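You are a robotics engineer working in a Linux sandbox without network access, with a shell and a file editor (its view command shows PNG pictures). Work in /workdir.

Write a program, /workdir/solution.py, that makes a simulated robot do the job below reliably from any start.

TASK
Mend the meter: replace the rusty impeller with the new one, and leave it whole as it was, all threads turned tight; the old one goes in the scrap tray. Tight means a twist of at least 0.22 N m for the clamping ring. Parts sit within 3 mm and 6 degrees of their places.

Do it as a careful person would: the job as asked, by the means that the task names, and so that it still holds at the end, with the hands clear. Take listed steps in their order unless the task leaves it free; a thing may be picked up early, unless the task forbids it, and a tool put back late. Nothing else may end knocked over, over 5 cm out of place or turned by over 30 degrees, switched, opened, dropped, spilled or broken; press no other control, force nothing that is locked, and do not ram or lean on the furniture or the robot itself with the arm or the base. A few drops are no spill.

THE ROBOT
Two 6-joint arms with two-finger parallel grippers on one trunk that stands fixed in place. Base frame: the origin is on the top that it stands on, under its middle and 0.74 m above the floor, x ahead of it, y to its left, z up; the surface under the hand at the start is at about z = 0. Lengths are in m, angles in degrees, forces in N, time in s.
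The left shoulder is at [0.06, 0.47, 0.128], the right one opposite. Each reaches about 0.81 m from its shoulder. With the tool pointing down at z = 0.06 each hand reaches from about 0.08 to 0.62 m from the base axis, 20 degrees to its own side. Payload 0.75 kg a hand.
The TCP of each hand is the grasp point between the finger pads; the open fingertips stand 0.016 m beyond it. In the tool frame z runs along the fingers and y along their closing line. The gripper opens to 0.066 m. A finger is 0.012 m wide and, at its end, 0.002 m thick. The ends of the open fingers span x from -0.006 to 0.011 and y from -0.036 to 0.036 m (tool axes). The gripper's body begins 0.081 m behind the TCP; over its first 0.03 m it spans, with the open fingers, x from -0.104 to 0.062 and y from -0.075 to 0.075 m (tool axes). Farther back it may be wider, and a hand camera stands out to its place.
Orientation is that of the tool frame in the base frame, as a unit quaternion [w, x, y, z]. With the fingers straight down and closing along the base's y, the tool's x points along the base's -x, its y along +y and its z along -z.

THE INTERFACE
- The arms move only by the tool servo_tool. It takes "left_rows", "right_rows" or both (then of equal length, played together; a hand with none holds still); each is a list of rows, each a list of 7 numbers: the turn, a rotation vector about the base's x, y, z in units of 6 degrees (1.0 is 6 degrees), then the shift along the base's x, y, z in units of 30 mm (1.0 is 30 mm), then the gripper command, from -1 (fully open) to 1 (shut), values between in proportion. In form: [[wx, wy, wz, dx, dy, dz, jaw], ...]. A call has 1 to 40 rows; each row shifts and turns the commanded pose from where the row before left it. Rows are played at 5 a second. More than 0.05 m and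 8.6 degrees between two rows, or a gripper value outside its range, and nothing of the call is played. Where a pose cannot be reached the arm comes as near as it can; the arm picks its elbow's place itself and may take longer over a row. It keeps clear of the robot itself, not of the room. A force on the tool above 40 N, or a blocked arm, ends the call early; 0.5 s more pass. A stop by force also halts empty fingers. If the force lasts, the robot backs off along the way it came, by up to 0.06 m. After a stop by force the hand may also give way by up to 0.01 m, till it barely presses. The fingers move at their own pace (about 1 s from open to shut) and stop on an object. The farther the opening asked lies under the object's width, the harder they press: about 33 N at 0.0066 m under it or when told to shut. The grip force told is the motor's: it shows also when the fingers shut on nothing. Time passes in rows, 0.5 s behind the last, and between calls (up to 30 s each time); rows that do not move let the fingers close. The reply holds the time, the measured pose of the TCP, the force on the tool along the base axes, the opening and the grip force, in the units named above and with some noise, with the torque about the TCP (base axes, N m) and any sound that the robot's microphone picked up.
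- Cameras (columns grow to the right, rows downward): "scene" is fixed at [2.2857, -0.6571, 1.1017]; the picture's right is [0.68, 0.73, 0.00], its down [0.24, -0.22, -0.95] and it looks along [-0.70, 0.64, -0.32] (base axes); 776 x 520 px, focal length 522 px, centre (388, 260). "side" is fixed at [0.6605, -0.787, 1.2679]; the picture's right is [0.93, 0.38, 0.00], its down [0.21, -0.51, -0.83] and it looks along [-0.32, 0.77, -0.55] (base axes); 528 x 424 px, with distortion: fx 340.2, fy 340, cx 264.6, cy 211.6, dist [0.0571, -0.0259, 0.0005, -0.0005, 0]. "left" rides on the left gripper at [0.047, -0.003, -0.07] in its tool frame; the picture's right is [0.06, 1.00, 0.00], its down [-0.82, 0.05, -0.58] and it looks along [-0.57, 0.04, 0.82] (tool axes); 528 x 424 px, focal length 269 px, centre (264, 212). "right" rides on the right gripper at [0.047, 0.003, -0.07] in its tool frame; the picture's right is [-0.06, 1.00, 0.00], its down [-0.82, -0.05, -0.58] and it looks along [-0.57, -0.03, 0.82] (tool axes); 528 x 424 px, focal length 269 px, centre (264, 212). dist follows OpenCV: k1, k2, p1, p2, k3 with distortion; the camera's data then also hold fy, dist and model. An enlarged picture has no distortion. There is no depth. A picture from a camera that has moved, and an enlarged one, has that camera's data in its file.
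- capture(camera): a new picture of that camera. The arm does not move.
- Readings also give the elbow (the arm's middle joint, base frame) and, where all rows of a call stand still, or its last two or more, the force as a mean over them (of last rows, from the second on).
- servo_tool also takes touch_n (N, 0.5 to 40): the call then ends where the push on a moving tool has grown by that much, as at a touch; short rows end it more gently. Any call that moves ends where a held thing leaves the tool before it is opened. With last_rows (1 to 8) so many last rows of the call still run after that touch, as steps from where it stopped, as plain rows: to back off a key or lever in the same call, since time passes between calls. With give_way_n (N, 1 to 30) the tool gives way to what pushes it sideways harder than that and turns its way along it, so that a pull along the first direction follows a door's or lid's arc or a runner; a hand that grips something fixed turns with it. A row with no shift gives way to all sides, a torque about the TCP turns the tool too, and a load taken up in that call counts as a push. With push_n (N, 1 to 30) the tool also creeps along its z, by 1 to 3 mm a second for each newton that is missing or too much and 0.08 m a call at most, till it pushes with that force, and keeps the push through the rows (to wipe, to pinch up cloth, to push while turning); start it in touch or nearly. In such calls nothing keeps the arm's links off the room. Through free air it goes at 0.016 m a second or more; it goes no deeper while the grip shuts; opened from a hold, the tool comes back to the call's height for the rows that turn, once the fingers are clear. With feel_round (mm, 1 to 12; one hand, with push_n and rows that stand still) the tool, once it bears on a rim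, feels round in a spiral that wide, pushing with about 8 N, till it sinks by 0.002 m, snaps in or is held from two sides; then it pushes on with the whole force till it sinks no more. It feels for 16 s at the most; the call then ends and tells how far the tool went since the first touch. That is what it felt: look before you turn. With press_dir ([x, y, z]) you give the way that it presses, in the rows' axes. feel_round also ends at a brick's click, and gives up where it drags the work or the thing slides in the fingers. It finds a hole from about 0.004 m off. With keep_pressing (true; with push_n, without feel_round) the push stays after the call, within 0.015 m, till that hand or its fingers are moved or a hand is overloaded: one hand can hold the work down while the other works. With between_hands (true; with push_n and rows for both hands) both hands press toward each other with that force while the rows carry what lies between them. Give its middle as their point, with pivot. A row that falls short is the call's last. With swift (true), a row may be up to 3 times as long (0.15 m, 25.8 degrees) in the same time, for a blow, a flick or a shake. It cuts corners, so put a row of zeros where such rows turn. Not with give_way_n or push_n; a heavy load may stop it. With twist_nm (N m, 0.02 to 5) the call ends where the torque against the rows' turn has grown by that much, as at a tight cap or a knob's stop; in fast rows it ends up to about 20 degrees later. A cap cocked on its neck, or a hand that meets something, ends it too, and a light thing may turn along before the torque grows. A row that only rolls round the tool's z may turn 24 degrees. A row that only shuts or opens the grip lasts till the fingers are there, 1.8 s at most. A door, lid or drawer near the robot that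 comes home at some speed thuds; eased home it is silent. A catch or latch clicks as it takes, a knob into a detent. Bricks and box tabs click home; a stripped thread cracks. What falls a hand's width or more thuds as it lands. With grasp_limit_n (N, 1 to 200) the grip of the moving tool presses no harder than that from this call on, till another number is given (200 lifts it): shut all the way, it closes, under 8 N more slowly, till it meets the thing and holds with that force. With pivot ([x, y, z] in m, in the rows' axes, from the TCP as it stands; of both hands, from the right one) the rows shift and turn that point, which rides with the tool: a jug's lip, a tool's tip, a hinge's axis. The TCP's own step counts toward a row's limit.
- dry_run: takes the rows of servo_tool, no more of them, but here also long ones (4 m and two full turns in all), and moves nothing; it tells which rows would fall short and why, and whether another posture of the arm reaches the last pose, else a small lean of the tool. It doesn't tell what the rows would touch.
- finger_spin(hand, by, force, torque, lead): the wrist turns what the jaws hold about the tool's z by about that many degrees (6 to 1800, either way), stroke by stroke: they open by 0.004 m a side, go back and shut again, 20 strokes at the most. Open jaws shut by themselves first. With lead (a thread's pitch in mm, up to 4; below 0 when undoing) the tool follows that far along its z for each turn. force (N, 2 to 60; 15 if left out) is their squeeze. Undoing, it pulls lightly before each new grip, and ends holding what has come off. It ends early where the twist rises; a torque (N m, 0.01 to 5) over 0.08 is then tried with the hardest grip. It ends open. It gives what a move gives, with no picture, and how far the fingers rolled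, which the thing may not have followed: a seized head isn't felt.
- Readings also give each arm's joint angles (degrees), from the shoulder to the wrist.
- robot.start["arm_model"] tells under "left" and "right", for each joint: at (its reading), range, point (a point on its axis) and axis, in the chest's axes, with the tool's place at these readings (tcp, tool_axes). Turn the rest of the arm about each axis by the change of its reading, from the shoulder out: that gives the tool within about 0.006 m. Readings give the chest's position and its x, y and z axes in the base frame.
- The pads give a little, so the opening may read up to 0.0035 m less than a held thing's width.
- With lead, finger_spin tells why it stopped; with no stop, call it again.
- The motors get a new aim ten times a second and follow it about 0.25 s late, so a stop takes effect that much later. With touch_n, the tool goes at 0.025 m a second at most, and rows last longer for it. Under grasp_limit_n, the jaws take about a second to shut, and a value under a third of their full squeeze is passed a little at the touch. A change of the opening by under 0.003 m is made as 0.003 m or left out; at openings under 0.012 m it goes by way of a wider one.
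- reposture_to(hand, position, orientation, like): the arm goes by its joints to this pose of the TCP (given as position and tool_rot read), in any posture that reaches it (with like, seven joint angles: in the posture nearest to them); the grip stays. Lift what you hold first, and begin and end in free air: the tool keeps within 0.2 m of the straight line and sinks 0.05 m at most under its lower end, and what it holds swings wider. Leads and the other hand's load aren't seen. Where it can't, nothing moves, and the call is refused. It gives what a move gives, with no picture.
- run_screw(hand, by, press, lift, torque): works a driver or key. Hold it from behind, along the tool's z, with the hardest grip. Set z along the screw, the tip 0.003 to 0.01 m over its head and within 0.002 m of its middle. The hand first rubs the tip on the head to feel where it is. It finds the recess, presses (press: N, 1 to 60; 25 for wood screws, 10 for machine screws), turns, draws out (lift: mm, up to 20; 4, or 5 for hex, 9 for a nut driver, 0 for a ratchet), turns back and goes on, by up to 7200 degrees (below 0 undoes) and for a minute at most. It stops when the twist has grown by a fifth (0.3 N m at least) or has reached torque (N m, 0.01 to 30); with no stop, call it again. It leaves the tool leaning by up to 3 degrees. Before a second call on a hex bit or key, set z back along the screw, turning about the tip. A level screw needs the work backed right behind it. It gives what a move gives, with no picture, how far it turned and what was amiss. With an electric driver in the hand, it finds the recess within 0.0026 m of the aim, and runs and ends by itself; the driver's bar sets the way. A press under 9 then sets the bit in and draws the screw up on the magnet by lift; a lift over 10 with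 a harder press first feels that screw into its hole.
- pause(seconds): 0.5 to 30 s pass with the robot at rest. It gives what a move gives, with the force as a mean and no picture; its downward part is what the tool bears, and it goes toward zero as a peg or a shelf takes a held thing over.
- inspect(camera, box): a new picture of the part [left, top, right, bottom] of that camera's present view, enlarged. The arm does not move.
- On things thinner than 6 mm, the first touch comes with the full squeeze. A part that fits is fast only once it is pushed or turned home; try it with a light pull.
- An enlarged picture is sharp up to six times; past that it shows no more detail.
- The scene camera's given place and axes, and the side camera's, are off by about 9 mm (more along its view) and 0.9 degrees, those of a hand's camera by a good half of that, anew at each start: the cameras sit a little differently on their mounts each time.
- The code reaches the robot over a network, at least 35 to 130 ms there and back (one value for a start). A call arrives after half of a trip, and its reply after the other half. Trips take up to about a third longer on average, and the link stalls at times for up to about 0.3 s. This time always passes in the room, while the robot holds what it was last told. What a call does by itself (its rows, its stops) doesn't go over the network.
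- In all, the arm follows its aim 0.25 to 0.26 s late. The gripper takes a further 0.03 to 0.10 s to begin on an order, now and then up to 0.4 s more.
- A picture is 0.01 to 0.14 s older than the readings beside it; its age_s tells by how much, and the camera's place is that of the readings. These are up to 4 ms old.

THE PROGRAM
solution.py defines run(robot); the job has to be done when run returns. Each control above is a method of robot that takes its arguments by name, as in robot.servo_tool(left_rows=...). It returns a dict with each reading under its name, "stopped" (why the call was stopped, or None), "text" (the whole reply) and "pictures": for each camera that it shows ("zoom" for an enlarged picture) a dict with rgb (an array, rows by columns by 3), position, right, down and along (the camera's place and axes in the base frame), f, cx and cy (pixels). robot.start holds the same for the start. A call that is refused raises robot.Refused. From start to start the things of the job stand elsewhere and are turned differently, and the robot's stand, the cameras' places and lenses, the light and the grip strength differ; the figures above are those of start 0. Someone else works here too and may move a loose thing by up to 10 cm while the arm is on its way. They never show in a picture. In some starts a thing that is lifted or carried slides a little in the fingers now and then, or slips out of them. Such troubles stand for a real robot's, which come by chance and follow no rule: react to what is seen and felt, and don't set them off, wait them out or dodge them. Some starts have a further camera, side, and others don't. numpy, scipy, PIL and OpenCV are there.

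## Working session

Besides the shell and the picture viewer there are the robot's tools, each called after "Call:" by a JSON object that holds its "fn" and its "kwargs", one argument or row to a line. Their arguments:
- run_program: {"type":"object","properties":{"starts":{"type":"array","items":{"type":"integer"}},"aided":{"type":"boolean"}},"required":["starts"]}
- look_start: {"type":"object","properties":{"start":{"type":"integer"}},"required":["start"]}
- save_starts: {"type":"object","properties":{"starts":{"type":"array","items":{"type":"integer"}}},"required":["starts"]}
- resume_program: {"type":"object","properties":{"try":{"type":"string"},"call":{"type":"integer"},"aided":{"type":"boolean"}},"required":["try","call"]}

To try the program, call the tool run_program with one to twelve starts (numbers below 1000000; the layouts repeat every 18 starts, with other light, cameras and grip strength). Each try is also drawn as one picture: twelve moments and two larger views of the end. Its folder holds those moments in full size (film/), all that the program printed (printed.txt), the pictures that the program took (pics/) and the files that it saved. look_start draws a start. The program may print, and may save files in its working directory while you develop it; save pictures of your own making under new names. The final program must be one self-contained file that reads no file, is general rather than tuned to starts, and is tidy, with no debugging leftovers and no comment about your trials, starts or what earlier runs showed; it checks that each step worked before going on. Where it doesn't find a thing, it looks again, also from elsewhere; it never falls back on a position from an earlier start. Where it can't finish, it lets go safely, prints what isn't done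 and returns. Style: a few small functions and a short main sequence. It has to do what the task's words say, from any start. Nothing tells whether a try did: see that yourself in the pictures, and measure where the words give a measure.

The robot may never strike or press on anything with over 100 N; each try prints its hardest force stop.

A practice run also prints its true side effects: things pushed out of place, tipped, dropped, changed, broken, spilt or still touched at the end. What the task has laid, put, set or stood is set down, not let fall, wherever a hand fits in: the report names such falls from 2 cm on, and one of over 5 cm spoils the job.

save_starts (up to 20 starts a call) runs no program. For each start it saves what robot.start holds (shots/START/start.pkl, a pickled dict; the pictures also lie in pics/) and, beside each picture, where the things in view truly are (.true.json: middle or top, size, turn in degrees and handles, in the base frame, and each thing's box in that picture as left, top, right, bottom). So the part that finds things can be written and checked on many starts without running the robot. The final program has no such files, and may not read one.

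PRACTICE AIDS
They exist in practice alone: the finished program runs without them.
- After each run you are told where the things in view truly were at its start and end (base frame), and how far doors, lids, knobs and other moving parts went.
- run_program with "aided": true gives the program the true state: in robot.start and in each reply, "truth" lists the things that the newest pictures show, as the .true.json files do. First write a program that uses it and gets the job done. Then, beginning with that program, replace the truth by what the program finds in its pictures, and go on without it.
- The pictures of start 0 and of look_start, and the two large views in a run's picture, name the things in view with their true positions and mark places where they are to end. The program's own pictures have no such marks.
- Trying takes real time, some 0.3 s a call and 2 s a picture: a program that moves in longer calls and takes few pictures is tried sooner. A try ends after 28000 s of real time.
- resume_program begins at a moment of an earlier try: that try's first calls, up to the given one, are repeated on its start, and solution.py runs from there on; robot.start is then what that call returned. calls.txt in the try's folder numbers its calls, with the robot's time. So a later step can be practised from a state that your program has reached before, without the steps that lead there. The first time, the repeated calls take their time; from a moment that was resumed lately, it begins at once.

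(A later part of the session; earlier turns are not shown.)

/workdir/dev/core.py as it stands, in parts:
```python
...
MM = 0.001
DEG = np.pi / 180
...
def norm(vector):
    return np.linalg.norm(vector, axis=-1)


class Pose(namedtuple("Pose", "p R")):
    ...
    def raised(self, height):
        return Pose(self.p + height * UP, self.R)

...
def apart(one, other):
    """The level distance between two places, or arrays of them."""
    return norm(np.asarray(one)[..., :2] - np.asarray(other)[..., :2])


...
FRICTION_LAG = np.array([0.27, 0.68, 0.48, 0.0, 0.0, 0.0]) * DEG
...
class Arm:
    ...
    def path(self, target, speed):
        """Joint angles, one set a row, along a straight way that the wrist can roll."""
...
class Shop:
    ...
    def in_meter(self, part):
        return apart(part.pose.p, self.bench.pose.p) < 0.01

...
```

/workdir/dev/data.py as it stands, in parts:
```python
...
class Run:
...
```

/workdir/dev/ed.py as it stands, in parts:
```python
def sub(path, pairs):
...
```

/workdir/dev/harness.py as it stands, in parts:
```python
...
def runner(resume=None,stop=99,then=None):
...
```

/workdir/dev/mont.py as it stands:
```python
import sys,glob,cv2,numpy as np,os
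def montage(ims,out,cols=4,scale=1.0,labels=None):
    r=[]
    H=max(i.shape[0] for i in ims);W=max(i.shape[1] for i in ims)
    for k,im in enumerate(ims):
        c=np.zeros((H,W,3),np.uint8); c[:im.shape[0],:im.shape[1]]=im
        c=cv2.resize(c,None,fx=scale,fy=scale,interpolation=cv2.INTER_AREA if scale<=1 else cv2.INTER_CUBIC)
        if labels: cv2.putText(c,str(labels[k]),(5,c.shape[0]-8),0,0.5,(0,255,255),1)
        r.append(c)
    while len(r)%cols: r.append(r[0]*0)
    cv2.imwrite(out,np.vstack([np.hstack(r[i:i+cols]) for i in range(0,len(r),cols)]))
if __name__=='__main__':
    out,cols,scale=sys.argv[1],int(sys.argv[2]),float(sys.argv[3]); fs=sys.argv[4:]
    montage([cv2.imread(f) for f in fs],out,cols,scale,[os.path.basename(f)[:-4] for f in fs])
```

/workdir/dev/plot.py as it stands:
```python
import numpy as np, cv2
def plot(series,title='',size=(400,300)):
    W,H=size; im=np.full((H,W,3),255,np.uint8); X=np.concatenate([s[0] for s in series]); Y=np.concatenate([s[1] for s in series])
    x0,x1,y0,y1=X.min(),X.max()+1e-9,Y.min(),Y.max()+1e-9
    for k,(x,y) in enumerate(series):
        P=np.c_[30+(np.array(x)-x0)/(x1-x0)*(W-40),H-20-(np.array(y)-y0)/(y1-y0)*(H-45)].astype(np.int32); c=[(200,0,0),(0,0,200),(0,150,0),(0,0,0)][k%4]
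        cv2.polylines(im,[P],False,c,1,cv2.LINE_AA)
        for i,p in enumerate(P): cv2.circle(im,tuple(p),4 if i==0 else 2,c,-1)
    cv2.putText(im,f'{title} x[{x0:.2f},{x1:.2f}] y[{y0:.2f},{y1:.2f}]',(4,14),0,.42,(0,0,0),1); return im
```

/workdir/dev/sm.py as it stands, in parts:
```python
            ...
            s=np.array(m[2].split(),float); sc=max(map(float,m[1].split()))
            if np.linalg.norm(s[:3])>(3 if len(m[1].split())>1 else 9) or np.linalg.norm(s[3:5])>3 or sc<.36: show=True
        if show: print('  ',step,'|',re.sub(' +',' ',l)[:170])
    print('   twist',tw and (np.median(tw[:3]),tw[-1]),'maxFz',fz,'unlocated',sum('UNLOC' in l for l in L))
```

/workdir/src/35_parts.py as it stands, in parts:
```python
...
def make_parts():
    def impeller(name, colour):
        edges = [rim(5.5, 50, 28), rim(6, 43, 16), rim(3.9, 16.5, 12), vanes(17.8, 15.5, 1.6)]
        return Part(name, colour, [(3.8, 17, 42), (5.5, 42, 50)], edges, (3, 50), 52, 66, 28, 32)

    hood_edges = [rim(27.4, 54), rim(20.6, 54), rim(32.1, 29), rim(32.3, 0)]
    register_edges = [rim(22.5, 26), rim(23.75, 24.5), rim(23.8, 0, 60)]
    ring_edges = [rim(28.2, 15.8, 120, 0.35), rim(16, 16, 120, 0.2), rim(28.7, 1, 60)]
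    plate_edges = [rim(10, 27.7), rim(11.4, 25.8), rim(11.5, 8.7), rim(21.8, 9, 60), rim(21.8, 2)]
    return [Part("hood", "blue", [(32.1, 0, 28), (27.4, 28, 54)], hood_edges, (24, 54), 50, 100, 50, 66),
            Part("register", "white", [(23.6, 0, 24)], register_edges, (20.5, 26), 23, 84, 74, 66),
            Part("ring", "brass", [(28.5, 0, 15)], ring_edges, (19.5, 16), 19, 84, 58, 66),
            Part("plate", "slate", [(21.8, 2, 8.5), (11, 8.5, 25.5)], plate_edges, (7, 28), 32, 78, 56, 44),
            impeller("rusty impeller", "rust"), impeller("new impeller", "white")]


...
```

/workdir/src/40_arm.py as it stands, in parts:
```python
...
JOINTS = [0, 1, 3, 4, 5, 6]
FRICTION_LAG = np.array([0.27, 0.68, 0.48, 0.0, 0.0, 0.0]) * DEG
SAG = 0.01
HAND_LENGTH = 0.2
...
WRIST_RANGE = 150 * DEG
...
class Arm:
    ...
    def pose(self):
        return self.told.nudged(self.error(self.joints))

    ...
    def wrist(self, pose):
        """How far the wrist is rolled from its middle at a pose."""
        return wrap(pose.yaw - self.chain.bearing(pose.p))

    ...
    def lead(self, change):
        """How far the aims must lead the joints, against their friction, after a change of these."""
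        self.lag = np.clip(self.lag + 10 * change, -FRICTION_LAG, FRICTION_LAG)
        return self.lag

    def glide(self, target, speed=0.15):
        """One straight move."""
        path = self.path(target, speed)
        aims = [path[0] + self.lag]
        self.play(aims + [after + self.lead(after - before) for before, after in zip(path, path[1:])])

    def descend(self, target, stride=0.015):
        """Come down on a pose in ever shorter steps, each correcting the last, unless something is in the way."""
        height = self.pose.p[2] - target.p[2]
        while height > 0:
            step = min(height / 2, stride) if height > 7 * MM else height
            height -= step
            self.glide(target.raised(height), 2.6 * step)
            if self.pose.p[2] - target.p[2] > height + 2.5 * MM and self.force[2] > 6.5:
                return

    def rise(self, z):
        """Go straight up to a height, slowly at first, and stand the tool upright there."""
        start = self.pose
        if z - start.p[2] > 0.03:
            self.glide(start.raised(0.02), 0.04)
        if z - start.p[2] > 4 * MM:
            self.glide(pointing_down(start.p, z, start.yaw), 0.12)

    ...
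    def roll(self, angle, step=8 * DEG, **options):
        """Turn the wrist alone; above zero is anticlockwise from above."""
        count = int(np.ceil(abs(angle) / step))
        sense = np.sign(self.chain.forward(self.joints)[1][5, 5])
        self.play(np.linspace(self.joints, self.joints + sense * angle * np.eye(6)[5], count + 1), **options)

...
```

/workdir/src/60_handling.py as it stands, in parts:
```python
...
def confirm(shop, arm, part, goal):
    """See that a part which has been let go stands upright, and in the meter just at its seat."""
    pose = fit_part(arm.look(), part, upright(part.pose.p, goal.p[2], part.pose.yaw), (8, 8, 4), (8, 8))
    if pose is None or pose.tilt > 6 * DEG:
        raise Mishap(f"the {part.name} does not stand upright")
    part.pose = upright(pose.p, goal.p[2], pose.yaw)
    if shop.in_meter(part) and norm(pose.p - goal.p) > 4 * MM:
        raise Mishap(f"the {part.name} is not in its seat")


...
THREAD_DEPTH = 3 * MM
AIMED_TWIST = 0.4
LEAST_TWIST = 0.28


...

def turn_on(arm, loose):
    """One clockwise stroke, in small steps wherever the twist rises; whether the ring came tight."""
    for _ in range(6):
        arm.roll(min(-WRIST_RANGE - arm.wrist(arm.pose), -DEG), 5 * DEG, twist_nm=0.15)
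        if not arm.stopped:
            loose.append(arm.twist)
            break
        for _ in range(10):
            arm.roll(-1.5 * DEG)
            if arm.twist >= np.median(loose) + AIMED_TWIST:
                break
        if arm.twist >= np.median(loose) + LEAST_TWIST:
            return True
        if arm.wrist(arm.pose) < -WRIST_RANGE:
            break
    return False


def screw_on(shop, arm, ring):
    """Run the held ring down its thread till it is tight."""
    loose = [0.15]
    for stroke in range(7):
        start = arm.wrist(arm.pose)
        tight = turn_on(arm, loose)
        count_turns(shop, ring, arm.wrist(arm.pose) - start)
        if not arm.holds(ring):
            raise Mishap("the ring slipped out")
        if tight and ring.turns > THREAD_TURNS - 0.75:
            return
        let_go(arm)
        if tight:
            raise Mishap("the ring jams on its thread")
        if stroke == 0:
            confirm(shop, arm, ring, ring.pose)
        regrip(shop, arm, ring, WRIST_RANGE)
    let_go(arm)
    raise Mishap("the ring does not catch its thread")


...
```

```bash
cd /workdir/dev; cat > t.py <<'EOF'
from data import *
from plot import plot
D=[[],[],[]]
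for run in sorted(glob.glob('/workdir/runs/031*')):
    g=Run(os.path.basename(run)).d['glides']
    for j in range(3):
        H=FRICTION_LAG[j]
        for x in g:
            if x['rows']>4 or x['F'][2]>6.5 or abs(x['want'][j]-x['q0'][j])>4*DEG: continue
            s=np.sign(x['lag'][j]); over=s*(x['q'][j]-x['want'][j])/DEG
            if abs(x['lag'][j])>.99*H and abs(x['lag0'][j])>.99*H and x['lag'][j]*x['lag0'][j]<0: D[j].append([H/DEG-over/2,x['q'][1]/DEG,(x['q'][1]+x['q'][2])/DEG,s,abs(x['want'][j]-x['q0'][j])/DEG])
for j in range(3):
    d=np.array(D[j]); print('joint',j,len(d))
    for c,name,edges in (1,'q1',[-30,-10,0,10,20,28,34,60]),(2,'q1+q2',[60,85,95,100,105,115,125,150]),(3,'dir',[-2,0,2]),(4,'size',[0,.2,.4,.8,1.5,4]):
        print('  ',name,[f'{a}..{b}: {np.median(d[m,0]):.2f}±{d[m,0].std():.2f}({m.sum()})' for a,b in zip(edges,edges[1:]) for m in [(d[:,c]>=a)&(d[:,c]<b)] if m.sum()>3])
EOF
python3 t.py
```

```text
joint 0 480
   q1 ['-30..-10: 0.27±0.09(186)', '-10..0: 0.27±0.09(59)', '0..10: 0.30±0.08(56)', '10..20: 0.26±0.06(41)', '20..28: 0.22±0.07(58)', '28..34: 0.29±0.07(59)', '34..60: 0.26±0.07(21)']
   q1+q2 ['60..85: 0.27±0.11(26)', '85..95: 0.21±0.09(22)', '95..100: 0.28±0.08(49)', '100..105: 0.29±0.06(46)', '105..115: 0.27±0.08(134)', '115..125: 0.27±0.09(149)', '125..150: 0.30±0.08(53)']
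   dir ['-2..0: 0.27±0.08(238)', '0..2: 0.27±0.09(242)']
   size ['0..0.2: 0.28±0.07(292)', '0.2..0.4: 0.24±0.09(137)', '0.4..0.8: 0.26±0.12(40)', '0.8..1.5: 0.29±0.15(5)', '1.5..4: 0.17±0.06(6)']
joint 1 404
   q1 ['-30..-10: 0.35±0.12(166)', '-10..0: 0.43±0.10(35)', '0..10: 0.60±0.09(54)', '10..20: 0.66±0.11(22)', '20..28: 0.73±0.14(37)', '28..34: 0.79±0.11(77)', '34..60: 0.79±0.16(13)']
   q1+q2 ['60..85: 0.44±0.20(31)', '85..95: 0.66±0.19(18)', '95..100: 0.77±0.12(53)', '100..105: 0.69±0.19(44)', '105..115: 0.50±0.19(142)', '115..125: 0.40±0.18(89)', '125..150: 0.47±0.11(27)']
   dir ['-2..0: 0.53±0.22(286)', '0..2: 0.52±0.21(118)']
   size ['0..0.2: 0.62±0.16(15)', '0.2..0.4: 0.66±0.17(44)', '0.4..0.8: 0.66±0.21(77)', '0.8..1.5: 0.62±0.22(105)', '1.5..4: 0.42±0.18(163)']
joint 2 354
   q1 ['-30..-10: 0.53±0.11(119)', '-10..0: 0.50±0.11(42)', '0..10: 0.47±0.13(54)', '10..20: 0.42±0.10(17)', '20..28: 0.51±0.14(42)', '28..34: 0.44±0.23(68)', '34..60: 0.40±0.16(12)']
   q1+q2 ['60..85: 0.51±0.14(33)', '85..95: 0.61±0.20(17)', '95..100: 0.45±0.21(44)', '100..105: 0.45±0.18(35)', '105..115: 0.50±0.13(120)', '115..125: 0.49±0.10(78)', '125..150: 0.49±0.10(27)']
   dir ['-2..0: 0.46±0.15(238)', '0..2: 0.55±0.14(116)']
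   size ['0..0.2: 0.52±0.10(18)', '0.2..0.4: 0.45±0.16(26)', '0.4..0.8: 0.47±0.20(31)', '0.8..1.5: 0.50±0.13(48)', '1.5..4: 0.49±0.15(231)']
```

Call:
{"fn": "resume_program", "kwargs": {
  "try": "031_start17",
  "call": 373,
  "aided": true
}}

```text
start 17: the program ran to its end; ended at 698 s after 160 calls; force stops 0; side effects: none; picture: runs/032_start17/film.png
truly, at the start (base frame, m): new impeller middle [0.255, 0.152, 0.025], turned 21.0 degrees; meter register middle [0.11, 0.244, 0.087], turned -135.0 degrees; meter hood middle [0.11, 0.244, 0.077], turned -135.0 degrees; scrap top [0.17, -0.014, 0.004], turned -135.0 degrees; water meter leaflet middle [0.462, -0.005, 0.133], turned -136.0 degrees
truly, at the end (base frame, m): new impeller middle [0.111, 0.244, 0.053], turned 21.0 degrees; sealing plate middle [0.11, 0.244, 0.07], turned -134.0 degrees; meter register middle [0.3, 0.262, 0.013], turned -135.0 degrees; clamping ring middle [0.11, 0.244, 0.066], turned -142.0 degrees; meter hood middle [-0.072, 0.245, 0.027], turned -135.0 degrees; rusty impeller middle [0.165, -0.014, 0.029], turned -137.0 degrees; scrap top [0.17, -0.014, 0.004], turned -135.0 degrees
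The meter is mended.
```

```bash
cd /workdir; grep " roll \|@@\|!!" runs/032_start17/log.txt | sed -E 's/.* roll .* T(-?[0-9.]+) .*/\1/; s/.*(@@.*)/\1#/' | tr '\n' ' ' | tr '#' '\n'
```

```text
@@ yaw -141.0 [0.11, 0.244, 0.066] wr 40.2
 -0.51 -0.52 -0.48 @@ yaw -138.0 [0.11, 0.244, 0.066] wr 43.2
 -0.53 -0.36 -0.45 @@ yaw -133.0 [0.11, 0.244, 0.066] wr 48.0
 -0.4 -0.39 -0.38 @@ yaw -128.0 [0.11, 0.244, 0.066] wr 52.8
 -0.3 -0.34 -0.29 @@ yaw -123.0 [0.11, 0.244, 0.066] wr 57.5
 -0.23 -0.18 -0.14 @@ yaw -118.0 [0.11, 0.244, 0.066] wr 62.5
 -0.15 -0.15 -0.14 @@ yaw -114.0 [0.11, 0.244, 0.066] wr 66.8
 -0.07 -0.09 -0.13 @@ yaw -110.0 [0.11, 0.244, 0.066] wr 71.2
 -0.1 -0.15 -0.12 @@ yaw -105.0 [0.11, 0.244, 0.066] wr 75.7
 -0.19 -0.11 -0.1 @@ yaw -100.0 [0.11, 0.244, 0.066] wr 80.4
 -0.12 -0.17 -0.12 @@ yaw -95.0 [0.11, 0.244, 0.066] wr 85.3
 -0.15 -0.11 -0.14 @@ yaw -91.0 [0.11, 0.244, 0.066] wr 89.4
 -0.05 -0.14 -0.13 @@ yaw -87.0 [0.11, 0.244, 0.066] wr 93.4
 -0.11 -0.13 -0.15 @@ yaw -82.0 [0.11, 0.244, 0.066] wr 98.7
 -0.15 -0.14 -0.17 @@ yaw -78.0 [0.11, 0.244, 0.066] wr 102.6
 0.16 0.11 0.16 @@ yaw -81.0 [0.11, 0.244, 0.066] wr 99.3
 0.1 0.09 0.1 @@ yaw -86.0 [0.11, 0.244, 0.066] wr 94.4
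 0.08 0.11 0.13 @@ yaw -91.0 [0.11, 0.244, 0.066] wr 89.6
 0.06 0.1 0.09 @@ yaw -95.0 [0.11, 0.244, 0.066] wr 85.6
 0.12 0.09 0.07 @@ yaw -100.0 [0.11, 0.244, 0.066] wr 81.0
 0.13 0.07 0.08 @@ yaw -104.0 [0.11, 0.244, 0.066] wr 76.5
 0.07 0.15 0.13 @@ yaw -108.0 [0.11, 0.244, 0.066] wr 72.1
 0.08 0.14 0.08 @@ yaw -113.0 [0.11, 0.244, 0.066] wr 67.7
 0.16 0.19 0.2 @@ yaw -117.0 [0.11, 0.244, 0.066] wr 63.2
 0.2 0.2 0.23 @@ yaw -121.0 [0.11, 0.244, 0.066] wr 59.1
 0.29 0.3 0.33 @@ yaw -126.0 [0.11, 0.244, 0.066] wr 54.4
 0.38 0.36 0.38 @@ yaw -130.0 [0.11, 0.244, 0.066] wr 50.0
 0.4 0.46 0.48 @@ yaw -134.0 [0.11, 0.244, 0.066] wr 46.1
 0.5 0.3 0.57 @@ yaw -138.0 [0.11, 0.244, 0.066] wr 42.0
 0.54 0.51 0.71 @@ yaw -142.0 [0.11, 0.244, 0.066] wr 37.3
 0.83 0.93 0.93 @@ yaw -142.0 [0.11, 0.244, 0.066] wr 33.7
 0.85 0.83 0.86 @@ yaw -142.0 [0.11, 0.244, 0.066] wr 29.3
 0.87 0.51 0.5 @@ yaw -142.0 [0.11, 0.244, 0.066] wr 23.8
 0.61 0.77 0.86 @@ yaw -142.0 [0.11, 0.244, 0.066] wr 20.1
 0.92 0.95 0.42 @@ yaw -142.0 [0.11, 0.244, 0.066] wr 14.7
 0.43 0.6 0.7 @@ yaw -142.0 [0.11, 0.244, 0.066] wr 10.6
 0.75 0.73 0.8 @@ yaw -142.0 [0.11, 0.244, 0.066] wr 6.0
 
```

```bash
cd /workdir; cat > /tmp/e.py <<'EOF'
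import sys; sys.path.insert(0,'/workdir/dev')
from ed import sub
sub('40_arm.py',[
("FRICTION_LAG = np.array([0.27, 0.68, 0.48, 0.0, 0.0, 0.0]) * DEG\n",""),
("""        self.lag = np.clip(self.lag + 10 * change, -FRICTION_LAG, FRICTION_LAG)
""","""        friction = np.array([0.25, 1.48 * apart(self.told.p, self.chain.shoulder), 0.43, 0, 0, 0]) * DEG
        self.lag = np.clip(self.lag + 10 * change, -friction, friction)
"""),
(("        height = self.pose.p[2] - target.p[2]\n        while height","    def rise("),'''        for _ in range(16):
            height = self.pose.p[2] - target.p[2]
            if height < 2 * MM:
                return
            step = min(height / 2, stride) if height > 7 * MM else height
            self.glide(target.raised(height - step), 2.6 * step)
            if self.pose.p[2] - target.p[2] > height - step + 2 * MM and self.force[2] > 6.5:
                return

'''),
])
sub('35_parts.py',[
("(20.5, 26), 23, 84, 74, 66)","(20.5, 26), 21, 84, 74, 66)"),
("(7, 28), 32, 78, 56, 44)","(7, 28), 30, 78, 56, 44)"),
])
sub('60_handling.py',[
("AIMED_TWIST = 0.4\nLEAST_TWIST = 0.28\n","AIMED_TWIST = 0.5\nLEAST_TWIST = 0.33\n"),
(("def turn_on(","def screw_on("),'''def turn_on(arm, loose):
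    """One clockwise stroke, in small steps wherever the twist rises; whether the ring came tight."""
    for _ in range(6):
        arm.roll(-WRIST_RANGE - arm.wrist(arm.pose), 5 * DEG, twist_nm=0.15)
        if not arm.stopped:
            loose.append(arm.twist)
            break
        twists = [0]
        while len(twists) < 14 and max(twists) < AIMED_TWIST and arm.wrist(arm.pose) > -WRIST_RANGE - 15 * DEG:
            arm.roll(-2 * DEG)
            twists.append(arm.twist - np.median(loose))
        if max(twists) >= LEAST_TWIST:
            return True
        if arm.wrist(arm.pose) < -WRIST_RANGE + 10 * DEG:
            break
    return False


'''),
("(8, 8, 4), (8, 8))","(8, 8, 7), (8, 8))"),
("""    if shop.in_meter(part) and norm(pose.p - goal.p) > 4 * MM:""","""    if shop.in_meter(part) and (apart(pose.p, goal.p) > 3.5 * MM or pose.p[2] - goal.p[2] > 6 * MM):"""),
])
EOF
python3 /tmp/e.py; python3 dev/build.py; cat > solution.py <<'EOF'
import sys; sys.path.insert(0,'/workdir/dev')
from harness import *
run=runner()
EOF
sed -i 's/np.linalg.norm(s\[:3\])>(3 if/np.linalg.norm(s[:3]*[1,1,.6 if "plate" in l else 1])>(3 if/; s/tw and (np.median(tw\[:3\]),tw\[-1\])/tw and (float(np.median(tw[:3])),tw[-1])/' dev/sm.py
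(for i in $(seq 1 60); do free -m | sed -n 2p; ps aux | grep -c "[s]olution\|[r]unner"; sleep 10; done > /tmp/mem.txt 2>&1 &)
```

```text
(no output)
```

Call:
{"fn": "run_program", "kwargs": {
  "starts": [100,101,102,103,104,105,106,107,108,109],
  "aided": true
}}

```text
start 100: the program ran to its end; ended at 629 s after 432 calls; force stops 0; side effects: none; picture: runs/033_start100/film.png
truly, at the start (base frame, m): new impeller middle [0.366, 0.036, 0.025], turned -153.0 degrees; meter register middle [0.245, 0.05, 0.087], turned 90.0 degrees; meter hood middle [0.245, 0.05, 0.077], turned 90.0 degrees; scrap top [0.02, 0.19, 0.004], turned 90.0 degrees; scrap tray middle [0.02, 0.19, 0.015], turned 90.0 degrees
truly, at the end (base frame, m): meter register middle [0.245, 0.049, 0.087], turned 88.0 degrees; meter hood middle [0.245, 0.05, 0.077], turned 88.0 degrees; rusty impeller middle [0.01, 0.189, 0.029], turned 91.0 degrees; scrap top [0.02, 0.19, 0.004], turned 90.0 degrees
The meter is mended.

start 101: the program ran to its end; ended at 732 s after 497 calls; force stops 0; side effects: none; picture: runs/033_start101/film.png
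truly, at the start (base frame, m): meter register middle [0.173, -0.103, 0.087], turned 45.0 degrees; meter hood middle [0.173, -0.103, 0.077], turned 45.0 degrees; scrap top [0.113, 0.156, 0.004], turned 45.0 degrees
truly, at the end (base frame, m): meter register middle [0.174, -0.102, 0.087], turned 50.0 degrees; meter hood middle [0.173, -0.103, 0.077], turned 45.0 degrees; rusty impeller middle [0.114, 0.154, 0.029], turned 45.0 degrees; scrap top [0.113, 0.156, 0.004], turned 45.0 degrees
The meter is mended.

start 102: the program ran to its end; ended at 631 s after 446 calls; force stops 0; side effects: none; picture: runs/033_start102/film.png
truly, at the start (base frame, m): new impeller middle [0.126, -0.04, 0.025], turned 89.0 degrees; meter register middle [0.18, -0.244, 0.087], turned -45.0 degrees; meter hood middle [0.18, -0.244, 0.077], turned -45.0 degrees; scrap top [0.438, -0.184, 0.004], turned -45.0 degrees; scrap tray middle [0.438, -0.184, 0.015], turned -45.0 degrees
truly, at the end (base frame, m): new impeller middle [0.181, -0.244, 0.053], turned 89.0 degrees; meter register middle [0.181, -0.244, 0.087], turned -43.0 degrees; meter hood middle [0.18, -0.244, 0.077], turned -45.0 degrees; rusty impeller middle [0.44, -0.184, 0.029], turned -45.0 degrees; scrap top [0.438, -0.184, 0.004], turned -45.0 degrees; scrap tray middle [0.438, -0.184, 0.015], turned -45.0 degrees
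The meter is mended.

start 103: the program ran to its end; ended at 654 s after 445 calls; force stops 0; side effects: none; picture: runs/033_start103/film.png
truly, at the start (base frame, m): new impeller middle [0.31, 0.193, 0.025], turned -112.0 degrees; meter hood middle [0.18, 0.244, 0.077], turned -135.0 degrees; scrap top [0.24, -0.014, 0.004], turned -135.0 degrees
truly, at the end (base frame, m): new impeller middle [0.18, 0.242, 0.053], turned -112.0 degrees; meter register middle [0.18, 0.244, 0.087], turned -132.0 degrees; meter hood middle [0.18, 0.244, 0.077], turned -135.0 degrees; rusty impeller middle [0.243, -0.014, 0.029], turned -145.0 degrees; scrap top [0.24, -0.014, 0.004], turned -135.0 degrees
The meter is mended.

start 104: the program ran to its end; ended at 701 s after 476 calls; force stops 0; side effects: none; picture: runs/033_start104/film.png
truly, at the start (base frame, m): new impeller middle [0.136, -0.109, 0.025], turned -7.0 degrees; meter register middle [0.11, -0.244, 0.087], turned -45.0 degrees; meter hood middle [0.11, -0.244, 0.077], turned -45.0 degrees; scrap top [0.368, -0.184, 0.004], turned -45.0 degrees; scrap tray middle [0.368, -0.184, 0.015], turned -45.0 degrees; water meter leaflet middle [0.412, 0.032, 0.133], turned -41.0 degrees
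truly, at the end (base frame, m): new impeller middle [0.111, -0.244, 0.053], turned -5.0 degrees; meter register middle [0.109, -0.243, 0.087], turned -44.0 degrees; meter hood middle [0.11, -0.244, 0.077], turned -45.0 degrees; rusty impeller middle [0.368, -0.183, 0.029], turned -45.0 degrees; scrap top [0.368, -0.184, 0.004], turned -45.0 degrees; scrap tray middle [0.368, -0.184, 0.015], turned -45.0 degrees
Trying again: the new impeller is not where it was
The meter is mended.

start 105: the program ran to its end; ended at 680 s after 458 calls; force stops 0; side effects: none; picture: runs/033_start105/film.png
truly, at the start (base frame, m): new impeller middle [0.095, 0.03, 0.025], turned -147.0 degrees; meter register middle [0.245, 0.0, 0.087], turned 90.0 degrees; meter hood middle [0.245, 0.0, 0.077], turned 90.0 degrees; scrap top [0.02, 0.14, 0.004], turned 90.0 degrees; scrap tray middle [0.02, 0.14, 0.015], turned 90.0 degrees
truly, at the end (base frame, m): new impeller middle [0.245, -0.001, 0.053], turned -147.0 degrees; meter register middle [0.245, 0.001, 0.087], turned 91.0 degrees; clamping ring middle [0.245, 0.0, 0.066], turned 63.0 degrees; meter hood middle [0.245, 0.0, 0.077], turned 90.0 degrees; rusty impeller middle [0.013, 0.141, 0.029], turned 90.0 degrees; scrap top [0.02, 0.14, 0.004], turned 90.0 degrees
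The meter is mended.

start 106: the program ran to its end; ended at 661 s after 451 calls; force stops 0; side effects: none; picture: runs/033_start106/film.png
truly, at the start (base frame, m): new impeller middle [0.039, -0.191, 0.025], turned 97.0 degrees; meter register middle [0.245, 0.0, 0.087], turned 90.0 degrees; meter hood middle [0.245, 0.0, 0.077], turned 90.0 degrees; scrap top [0.02, 0.14, 0.004], turned 90.0 degrees; scrap tray middle [0.02, 0.14, 0.015], turned 90.0 degrees
truly, at the end (base frame, m): new impeller middle [0.246, 0.001, 0.053], turned 97.0 degrees; meter register middle [0.245, -0.001, 0.087], turned 88.0 degrees; meter hood middle [0.245, 0.0, 0.077], turned 89.0 degrees; scrap top [0.02, 0.14, 0.004], turned 90.0 degrees
The meter is mended.

start 107: the program ran to its end; ended at 685 s after 457 calls; force stops 0; side effects: none; picture: runs/033_start107/film.png
truly, at the start (base frame, m): new impeller middle [0.255, 0.152, 0.025], turned 21.0 degrees; meter hood middle [0.11, 0.244, 0.077], turned -135.0 degrees
truly, at the end (base frame, m): meter register middle [0.11, 0.244, 0.087], turned -133.0 degrees; meter hood middle [0.11, 0.244, 0.077], turned -136.0 degrees; rusty impeller middle [0.165, -0.012, 0.029], turned -138.0 degrees; scrap top [0.17, -0.014, 0.004], turned -135.0 degrees
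Trying again: stopped in row 1 (left hand): the held thing left the tool
The meter is mended.

start 108: the program ran to its end; ended at 657 s after 448 calls; force stops 0; side effects: none; picture: runs/033_start108/film.png
truly, at the start (base frame, m): new impeller middle [0.141, -0.167, 0.025], turned 99.0 degrees; meter register middle [0.245, 0.0, 0.087], turned 90.0 degrees; meter hood middle [0.245, 0.0, 0.077], turned 90.0 degrees; scrap top [0.02, 0.14, 0.004], turned 90.0 degrees; scrap tray middle [0.02, 0.14, 0.015], turned 90.0 degrees
truly, at the end (base frame, m): new impeller middle [0.246, 0.0, 0.053], turned 99.0 degrees; meter register middle [0.245, 0.0, 0.087], turned 92.0 degrees; meter hood middle [0.245, 0.0, 0.077], turned 90.0 degrees; rusty impeller middle [0.012, 0.139, 0.029], turned 90.0 degrees; scrap top [0.02, 0.14, 0.004], turned 90.0 degrees
The meter is mended.

start 109: the program ran to its end; ended at 695 s after 481 calls; force stops 0; side effects: none; picture: runs/033_start109/film.png
truly, at the start (base frame, m): new impeller middle [0.129, -0.061, 0.025], turned -60.0 degrees; meter register middle [0.245, 0.0, 0.087], turned 90.0 degrees; meter hood middle [0.245, 0.0, 0.077], turned 90.0 degrees; scrap top [0.02, 0.14, 0.004], turned 90.0 degrees; scrap tray middle [0.02, 0.14, 0.015], turned 90.0 degrees
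truly, at the end (base frame, m): new impeller middle [0.246, 0.0, 0.053], turned -60.0 degrees; meter register middle [0.245, 0.001, 0.087], turned 92.0 degrees; meter hood middle [0.245, 0.0, 0.077], turned 93.0 degrees; rusty impeller middle [0.014, 0.141, 0.029], turned 90.0 degrees; scrap top [0.02, 0.14, 0.004], turned 90.0 degrees
Trying again: the plate is not where it was
The meter is mended.
```

```bash
cd /workdir; grep Mem /tmp/mem.txt | sort -k3 -n | tail -1; python3 dev/sm.py 033
```

```text
Mem:            3984        2528         209          13        1493        1456
== 033_start100  cpu 52 rss 328
   twist (0.17, 0.68) maxFz 10.3 unlocated 0
== 033_start101  cpu 56 rss 339
   twist (0.09, 0.65) maxFz 10.4 unlocated 0
== 033_start102  cpu 50 rss 317
   twist (0.11, 1.02) maxFz 14.9 unlocated 0
== 033_start103  cpu 50 rss 321
   refit new |  249 351.5 FIT new impeller pic 249 [0.44 0.47] step [-1.6 0.7 3.1 -0.6 -1.2 -0. ] err [3.2 2.1 3.1] tilt 1.4/0 yaw 0/-112.0
   twist (0.22, 0.76) maxFz 11.4 unlocated 0
== 033_start104  cpu 55 rss 366
   lay_aside register |  92 122.3 FIT register pic 92 [0.65 0.68] step [-1.6 -1.6 2.6 3.4 -1. 1. ] err [-3.1 -0.7 2.6] tilt 3.5/0 yaw 137/-46.0
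   refit new |  222 325.9 ** MOVED new impeller [0.136, -0.109, 0.025] [0.135, -0.105, 0.025] -7.0 -7.0
   refit new |  227 330.5 ** MOVED new impeller [0.135, -0.105, 0.025] [0.112, -0.041, 0.025] -7.0 -5.0
   refit new |  227 330.5 NOFIT new impeller pic 227 [0.] step ([ 131.7 -109.5 52. ] y-0 t0.0) TRUE [0.112, -0.041, 0.025] tilt 0
   refit new |  227 330.5 XX Mishap the new impeller is not where it was
   twist (0.12, 0.82) maxFz 14.1 unlocated 0
== 033_start105  cpu 52 rss 323
   twist (0.17, 0.79) maxFz 11.3 unlocated 0
== 033_start106  cpu 51 rss 325
   twist (0.19, 0.99) maxFz 10.5 unlocated 0
== 033_start107  cpu 54 rss 350
   lay_aside register |  73 105.8 !! stopped in row 1 (left hand): the held thing left the tool; the commanded pose is now the measured one | heard None
   lay_aside register |  73 105.8 XX Mishap stopped in row 1 (left hand): the held thing left the tool
   refit new |  255 365.7 FIT new impeller pic 255 [0.45 0.55] step [-0.3 0.2 -0.6 -3.3 -0.9 0. ] err [ 1.4 0.8 -1.3] tilt 3.1/4 yaw -75/22.0
   slide refit new  261
   twist (0.15, 0.84) maxFz 25.3 unlocated 0
== 033_start108  cpu 51 rss 352
   twist (0.14, 0.67) maxFz 11.1 unlocated 0
== 033_start109  cpu 55 rss 381
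   refit plate |  271 380.9 NOFIT plate pic 271 [0.] step ([ 360. -185.4 30. ] y90 t0.0) TRUE [0.368, -0.26, 0.014] tilt 0
   refit plate |  271 380.9 XX Mishap the plate is not where it was
   refit hood |  450 653.4 FIT hood pic 450 [0.7 0.71] step [-0.3 -0.5 -5.4 0. 0. 0. ] err [-2.1 -3.2 -0.2] tilt 0.5/1 yaw 60/93.0
   slide refit hood  464
   slide refit hood  470
   twist (0.18, 0.79) maxFz 9.9 unlocated 0
```

```bash
cd /workdir; sed -n '/^  71 /,/^  82 /p' runs/033_start107/log.txt | cut -c1-150; echo; sed -n '/^ 243 /,/^ 268 /p' runs/033_start107/log.txt | cut -c1-150; echo; sed -n '/^ 450 /,/^ 476 /p' runs/033_start109/log.txt | cut -c1-150
```

```text
  71  102.9       set_opening l 0 p[111.7 245.8  94.6] wr2 F[ 0.7 -1.7  6.8] T0.09 w46.5
  72  104.1      glide l miss [-0.4  0.2  0.5 -0.3  0.  -0.3] p[111.3 245.9 115.1] wr2 F[ 1.3  0.8 -5.6] T-0.06 w46.5
  73  105.8     !! stopped in row 1 (left hand): the held thing left the tool; the commanded pose is now the measured one | heard None
  73  105.8     XX Mishap stopped in row 1 (left hand): the held thing left the tool
  73  105.8   PRINT Trying again: stopped in row 1 (left hand): the held thing left the tool
  73  105.8   recover register
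  74  107.7      set_opening l 0.066 p[111.5 245.8 133.7] wr3 F[ 1.1  0.3 -0.6] T-0.11 w66.0
  75  108.5      glide l miss [-0.3 -0.3  1.3 -0.1  0.2  0. ] p[111.2 245.4 151.3] wr3 F[ 0.  -1.  -4.7] T-0.02 w66.0
  75  108.5    lies_in_meter left register
  76  109.3       glide l miss [ 0.3 -0.6  0.4 -0.2  0.   0.2] p[111.4 245.2 145.4] wr3 F[ 0.2 -0.2  4.5] T0.05 w66.0
  77  109.3       look 77 [-0.4  0.1 -0.   0.  -0.1  0.1] 
  77  109.3     FIT register pic 77 [0.68 0.68] step [-0.1  0.4 -1.8 -0.  -0.   4. ] err [1.  2.3 1.2] tilt 0.0/0 yaw 49/-131.0
  77  109.3   pick left register ([300. 264.  21.] y49 t0.0)
  77  109.3    make_way left
  77  109.3    take_hold left register ([0. 0. 0.] y-105 t0.0)
  77  109.3       set_opening l 0.066 p[111.3 245.4 145.4] wr3 F[ 0.2 -0.2  4.5] T0.05 w66.0
  78  111.1       glide l miss [-0.2  1.6 -1.6 -0.1 -0.1 -0.1] p[111.1 247.  148.4] wr3 F[-1.  -1.3 -4.3] T0.09 w66.0
  79  112.4       glide l miss [ 0.1 -1.1 -0.4 -0.2 -0.1 -0.7] p[111.1 245.1 149.6] wr21 F[-1.1  4.2 -2.9] T-0.08 w66.0
  80  113.2       glide l miss [-0.1  1.4  0.7 -0.   0.   0.2] p[110.8 247.6 131.9] wr22 F[-0.9 -0.3  3.8] T-0.12 w66.0
  81  113.2       look 81 [ 0.2 -0.   0.  -0.   0.1 -0. ] 
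  82  114.6       glide l miss [ 0.3 -0.3  0.8 -0.3  0.   0.2] p[111.3 245.9 117.7] wr22 F[ 0.2 -0.6  3.5] T0.01 w66.0

 243  353.9      glide l miss [ 0.1  2.3 -1.6 -0.2  0.2  0.1] p[255.9 158.  144.4] wr-17 F[-0.5 -0.8 -5.2] T0.06 w11.6
 243  353.9   put left new impeller ([111.1 245.8  80. ] y-0 t0.0)
 243  353.9    lower left ([111.1 245.8  80. ] y-0 t0.0)
 244  355.7       glide l miss [ 0.8  0.2  1.  -1.  -0.2 -0.4] p[111.8 246.3 147. ] wr2 F[ 2.5 -5.7  2. ] T-0.06 w11.6
 245  356.5       glide l miss [-0.5 -0.6 -0.2  0.1 -0.  -0.1] p[110.5 245.4 144.1] wr3 F[-2.7  4.6 -3.8] T-0.07 w11.6
 246  356.5       look 246 [ 0.8 -0.6  0.2  0.1  0.1 -0. ] 
 246  356.5     FIT new impeller pic 246 [0.5 0.5] step [-0.5  0.5  1.3  0.   0.   0. ] err [ 1.3  1.9 -0.2] tilt 0.5/1 yaw -75/23.0
 247  358.2       glide l miss [ 0.2 -0.2  0.7  0.5  0.2  0.2] p[111.8 245.3 133.3] wr2 F[ 1.6 -0.9  4.1] T-0.05 w11.6
 248  359.3       glide l miss [ 0.4 -0.3  0.6 -0.   0.1  0.1] p[112.  245.2 127.8] wr2 F[ 2.3 -3.2  2.9] T-0.05 w11.6
 249  360.3       glide l miss [ 0.2 -0.3 -0.5 -0.3 -0.1  0. ] p[111.8 245.2 120.5] wr2 F[ 1.4 -0.4  4. ] T-0.02 w11.6
 250  360.3       look 250 [-0.4  0.3  0.4 -0.   0.   0. ] 
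 250  360.3     FIT new impeller pic 250 [0.51 0.51] step [-0.3 -0.2 -0.2  0.   0.   0. ] err [1.1 2.1 0.1] tilt 0.4/1 yaw -75/23.0
 251  362.1       glide l miss [-0.3 -0.1 -0.9 -0.2  0.1  0. ] p[111.2 245.5 112. ] wr2 F[-0.3 -1.1  3. ] T0.05 w11.6
 252  363.1       glide l miss [ 0.1 -1.2  1.8 -0.3 -0.1  0.3] p[111.6 244.4 105.8] wr3 F[ 0.8 -0.8  5.9] T-0.1 w11.6
 253  364.1       glide l miss [ 0.   0.   6.2 -0.6 -0.1  0.1] p[111.5 245.6 104.1] wr2 F[-2.1  7.8 25.3] T0.05 w11.6
 254  365.7       push l 3 p[111.1 247.3 101.9] wr2 F[-0.4  1.8  1.6] T-0.03 w11.6
 254  365.7     settle left ([111.1 245.8  80. ] y-0 t0.0)
 255  365.7        look 255 [ 0.2 -0.3 -0.2  0.   0.1  0. ] 
 255  365.7      FIT new impeller pic 255 [0.45 0.55] step [-0.3  0.2 -0.6 -3.3 -0.9  0. ] err [ 1.4  0.8 -1.3] tilt 3.1/4 yaw -75/22.0
 256  367.3        glide l miss [ 0.3 -0.5  0.2 -0.5 -0.1 -0.1] p[111.7 245.  101.8] wr2 F[-1.5  7.5 -3.4] T0.06 w11.6
 257  368.3        glide l miss [ 0.4 -0.9  1.3  0.  -0.1 -0. ] p[111.8 244.5  95.1] wr2 F[ 0.6 -0.1  3. ] T-0.14 w11.6
 258  369.3        glide l miss [-0.  -0.4  0.8 -0.2 -0.  -0.1] p[111.4 245.   87.9] wr2 F[1.1 0.5 3.3] T-0.13 w11.6
 259  370.4        glide l miss [-0.4  0.2  0.2 -0.   0.  -0.2] p[111.  245.6  83. ] wr2 F[-0.8  0.2  3. ] T0.04 w11.6
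 260  371.5        glide l miss [-0.  -0.9 -0.9  0.2 -0.1 -0.1] p[111.4 244.5  77. ] wr2 F[-1.2 -1.3  8. ] T-0.08 w11.6
 261  373.1        push l 3 p[111.5 244.4  77. ] wr2 F[ 0.8 -3.8  6.4] T-0.14 w11.6
 261  373.1    let_go left 0.045
 262  374.6       set_opening l 0.032 p[111.5 244.9  76.3] wr2 F[ 0.1 -2.4  2. ] T-0.1 w31.7
 263  375.8       glide l miss [ 0.1 -1.1  0.6 -0.3 -0.   0.3] p[111.6 243.9  96.9] wr3 F[-0.6 -0.8 -4.9] T-0.01 w31.7
 264  376.8       glide l miss [-0.1  0.5 -0.8  0.2  0.1  0.2] p[111.4 245.5 120.5] wr3 F[-0.6 -0.8 -4.7] T0.09 w31.7
 264  376.8    confirm left new impeller ([111.1 245.8  80. ] y-0 t0.0)
 265  376.8       look 265 [-0.2 -0.2 -0.3 -0.  -0.1 -0. ] 
 265  376.8     FIT new impeller pic 265 [0.43 0.44] step [-0.4 -0.1 -1.   0.   0.   0. ] err [ 0.8  1.7 -1. ] tilt 0.0/0 yaw -0/22.0
 265  376.8  CKPT 6 265
 265  376.8  refit plate
 265  376.8   pick left plate ([111.1 245.8  86. ] y45 t0.0)
 265  376.8    make_way left
 266  376.8    take_hold left plate ([0. 0. 0.] y-165 t0.0)
 267  378.9       set_opening l 0.044 p[112.  245.6 122.4] wr2 F[ 1.4 -1.3 -2.8] T0.0 w43.6
 268  379.9       glide l miss [-0.6  0.9 -1.7  0.  -0.1 -0.4] p[111.4 246.5 148.3] wr2 F[-1.7 -0.6 -5.1] T0.09 w43.6

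 450  653.4       look 450 [ 0.2 -0.9 -0.5  0.   0.  -0. ] 
 450  653.4     FIT hood pic 450 [0.7  0.71] step [-0.3 -0.5 -5.4  0.   0.   0. ] err [-2.1 -3.2 -0.2] tilt 0.5/1 yaw 60/93.0
 451  655.5       glide r miss [ 0.9 -1.3 -0.7 -0.3  0.1 -0.2] p[245.9  -2.3 169.4] wr-8 F[-0.9 -0.1  3.5] T-0.02 w54.0
 452  656.6       glide r miss [ 0.1 -0.8 -1.3 -0.7  0.5 -0.2] p[245.1  -1.8 164.5] wr-9 F[-2.2 -5.6 -0.1] T0.05 w54.0
 453  657.8       glide r miss [ 0.1  0.6  0.9 -0.  -0.1 -0.2] p[245.1  -0.4 163. ] wr-9 F[ 6.8 16.9  2.5] T-0.04 w54.0
 454  657.8       look 454 [ 0.1  0.2  0.1  0.   0.  -0. ] 
 454  657.8     FIT hood pic 454 [0.71 0.71] step [ 0.1  0.1 -0.2  0.   0.   0. ] err [-1.  -2.8 -0.3] tilt 0.0/0 yaw 60/93.0
 455  659.8       glide r miss [-0.3 -0.4  0.8  0.1 -0.1 -0.1] p[244.5  -1.5 156. ] wr-8 F[ 5.9 15.3  2.9] T-0.09 w54.0
 456  660.8       glide r miss [-0.1 -0.3 -4.1  0.1 -0.2  0.3] p[244.8  -1.4 143.9] wr-8 F[2.5 7.5 3.2] T-0.09 w54.0
 457  661.7       glide r miss [-0.5  0.   1.9  0.4 -0.1  0.4] p[244.3  -1.1 137.8] wr-8 F[0.7 3.3 1.7] T-0.04 w54.0
 458  662.7       glide r miss [ 0.1  1.   3.1  0.3 -0.1 -0. ] p[244.9  -0.1 132.9] wr-8 F[-0.1  0.   2. ] T0.06 w54.0
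 459  663.7       glide r miss [ 1.1 -0.   5.4  0.7 -0.3 -0.1] p[245.9  -1.1 130.3] wr-8 F[ 3.7 10.   7.6] T0.07 w54.0
 460  665.2       push r 3 p[245.9  -1.2 130.4] wr-8 F[4.  8.9 4.6] T0.05 w54.0
 460  665.2     settle right ([243.7  -3.2 100. ] y90 t0.0)
 461  665.2        look 461 [-0.2 -0.1 -0.   0.   0.   0. ] 
 461  665.2      FIT hood pic 461 [0.7 0.7] step [ 0.  -0.1 -0.2  0.   0.   0. ] err [-1.  -3.5 -1.1] tilt 0.8/1 yaw 60/93.0
 462  667.0        glide r miss [ 0.8  0.3  2.5  0.6 -0.2 -0.3] p[245.7  -0.7 132.9] wr-9 F[ -4.6 -13.9  -3.1] T0.09 w54.0
 463  668.0        glide r miss [-0.4  0.9  5.1  0.4 -0.3 -0.1] p[244.5  -0.1 130. ] wr-9 F[1.1 0.8 8.4] T-0.03 w54.0
 464  669.5        push r 3 p[244.4  -0.1 129.9] wr-8 F[0.9 0.2 5.8] T-0.01 w54.0
 465  669.5        look 465 [-0.   0.1  0.2 -0.  -0.  -0. ] 
 465  669.5      FIT hood pic 465 [0.72 0.73] step [-0.3 -0.2  0.3  0.   0.   0. ] err [-1.8 -3.8 -0.3] tilt 0.4/0 yaw 60/93.0
 466  671.5        glide r miss [-1.8  1.1 -0.1  0.   0.2  0.1] p[244.7   0.2 129.9] wr-8 F[ -5.5 -11.7  -0.7] T-0.11 w54.0
 467  672.5        glide r miss [-0.7 -0.4 -2.2 -0.3  0.3  0. ] p[245.8  -1.3 119.7] wr-8 F[-1.2  1.3  3.8] T-0.07 w54.0
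 468  673.5        glide r miss [-0.6 -0.3 -0.3 -0.3  0.3  0.1] p[245.8  -1.2 112.7] wr-8 F[-1.   1.   3.1] T-0.08 w54.0
 469  674.4        glide r miss [-0.7 -0.3  1.4 -0.2  0.3  0. ] p[245.7  -1.2 107.6] wr-8 F[-2.9 -4.9  3.7] T0.04 w54.0
 470  676.0        push r 3 p[245.6  -1.1 107.3] wr-8 F[-3.1 -4.5  6.3] T0.01 w54.0
 470  676.0    snap_on right
 471  678.1       push r 15 8 p[245.5  -1.2 106.5] wr-8 F[-1.   0.3 16.7] T-0.01 w54.0
 472  680.3      !! None | heard snap
 472  680.3       push r 21 8 p[244.7  -2.1 105.8] wr-8 F[-3.1 -3.  23.3] T-0.02 w54.0
 473  682.5       push r 1 8 p[244.6  -1.9 105.8] wr-8 F[-4.3 -7.2  7.2] T0.01 w54.0
 473  682.5    let_go right 0.045
 474  684.5       set_opening r 0.066 p[244.6  -2.  105.8] wr-8 F[-0.9 -2.  -1. ] T-0.03 w65.9
 475  685.7       glide r miss [ 2.   0.9 -5.4 -0.1 -0.3 -0.1] p[246.7  -1.1 120.4] wr-8 F[-0.1  0.8 -5.1] T0.06 w65.9
 476  686.6       glide r miss [ 1.7  0.   1.5 -0.1  0.1 -0.1] p[246.3  -2.  152.3] wr-8 F[ 0.9  0.7 -3.5] T-0.08 w65.9
```

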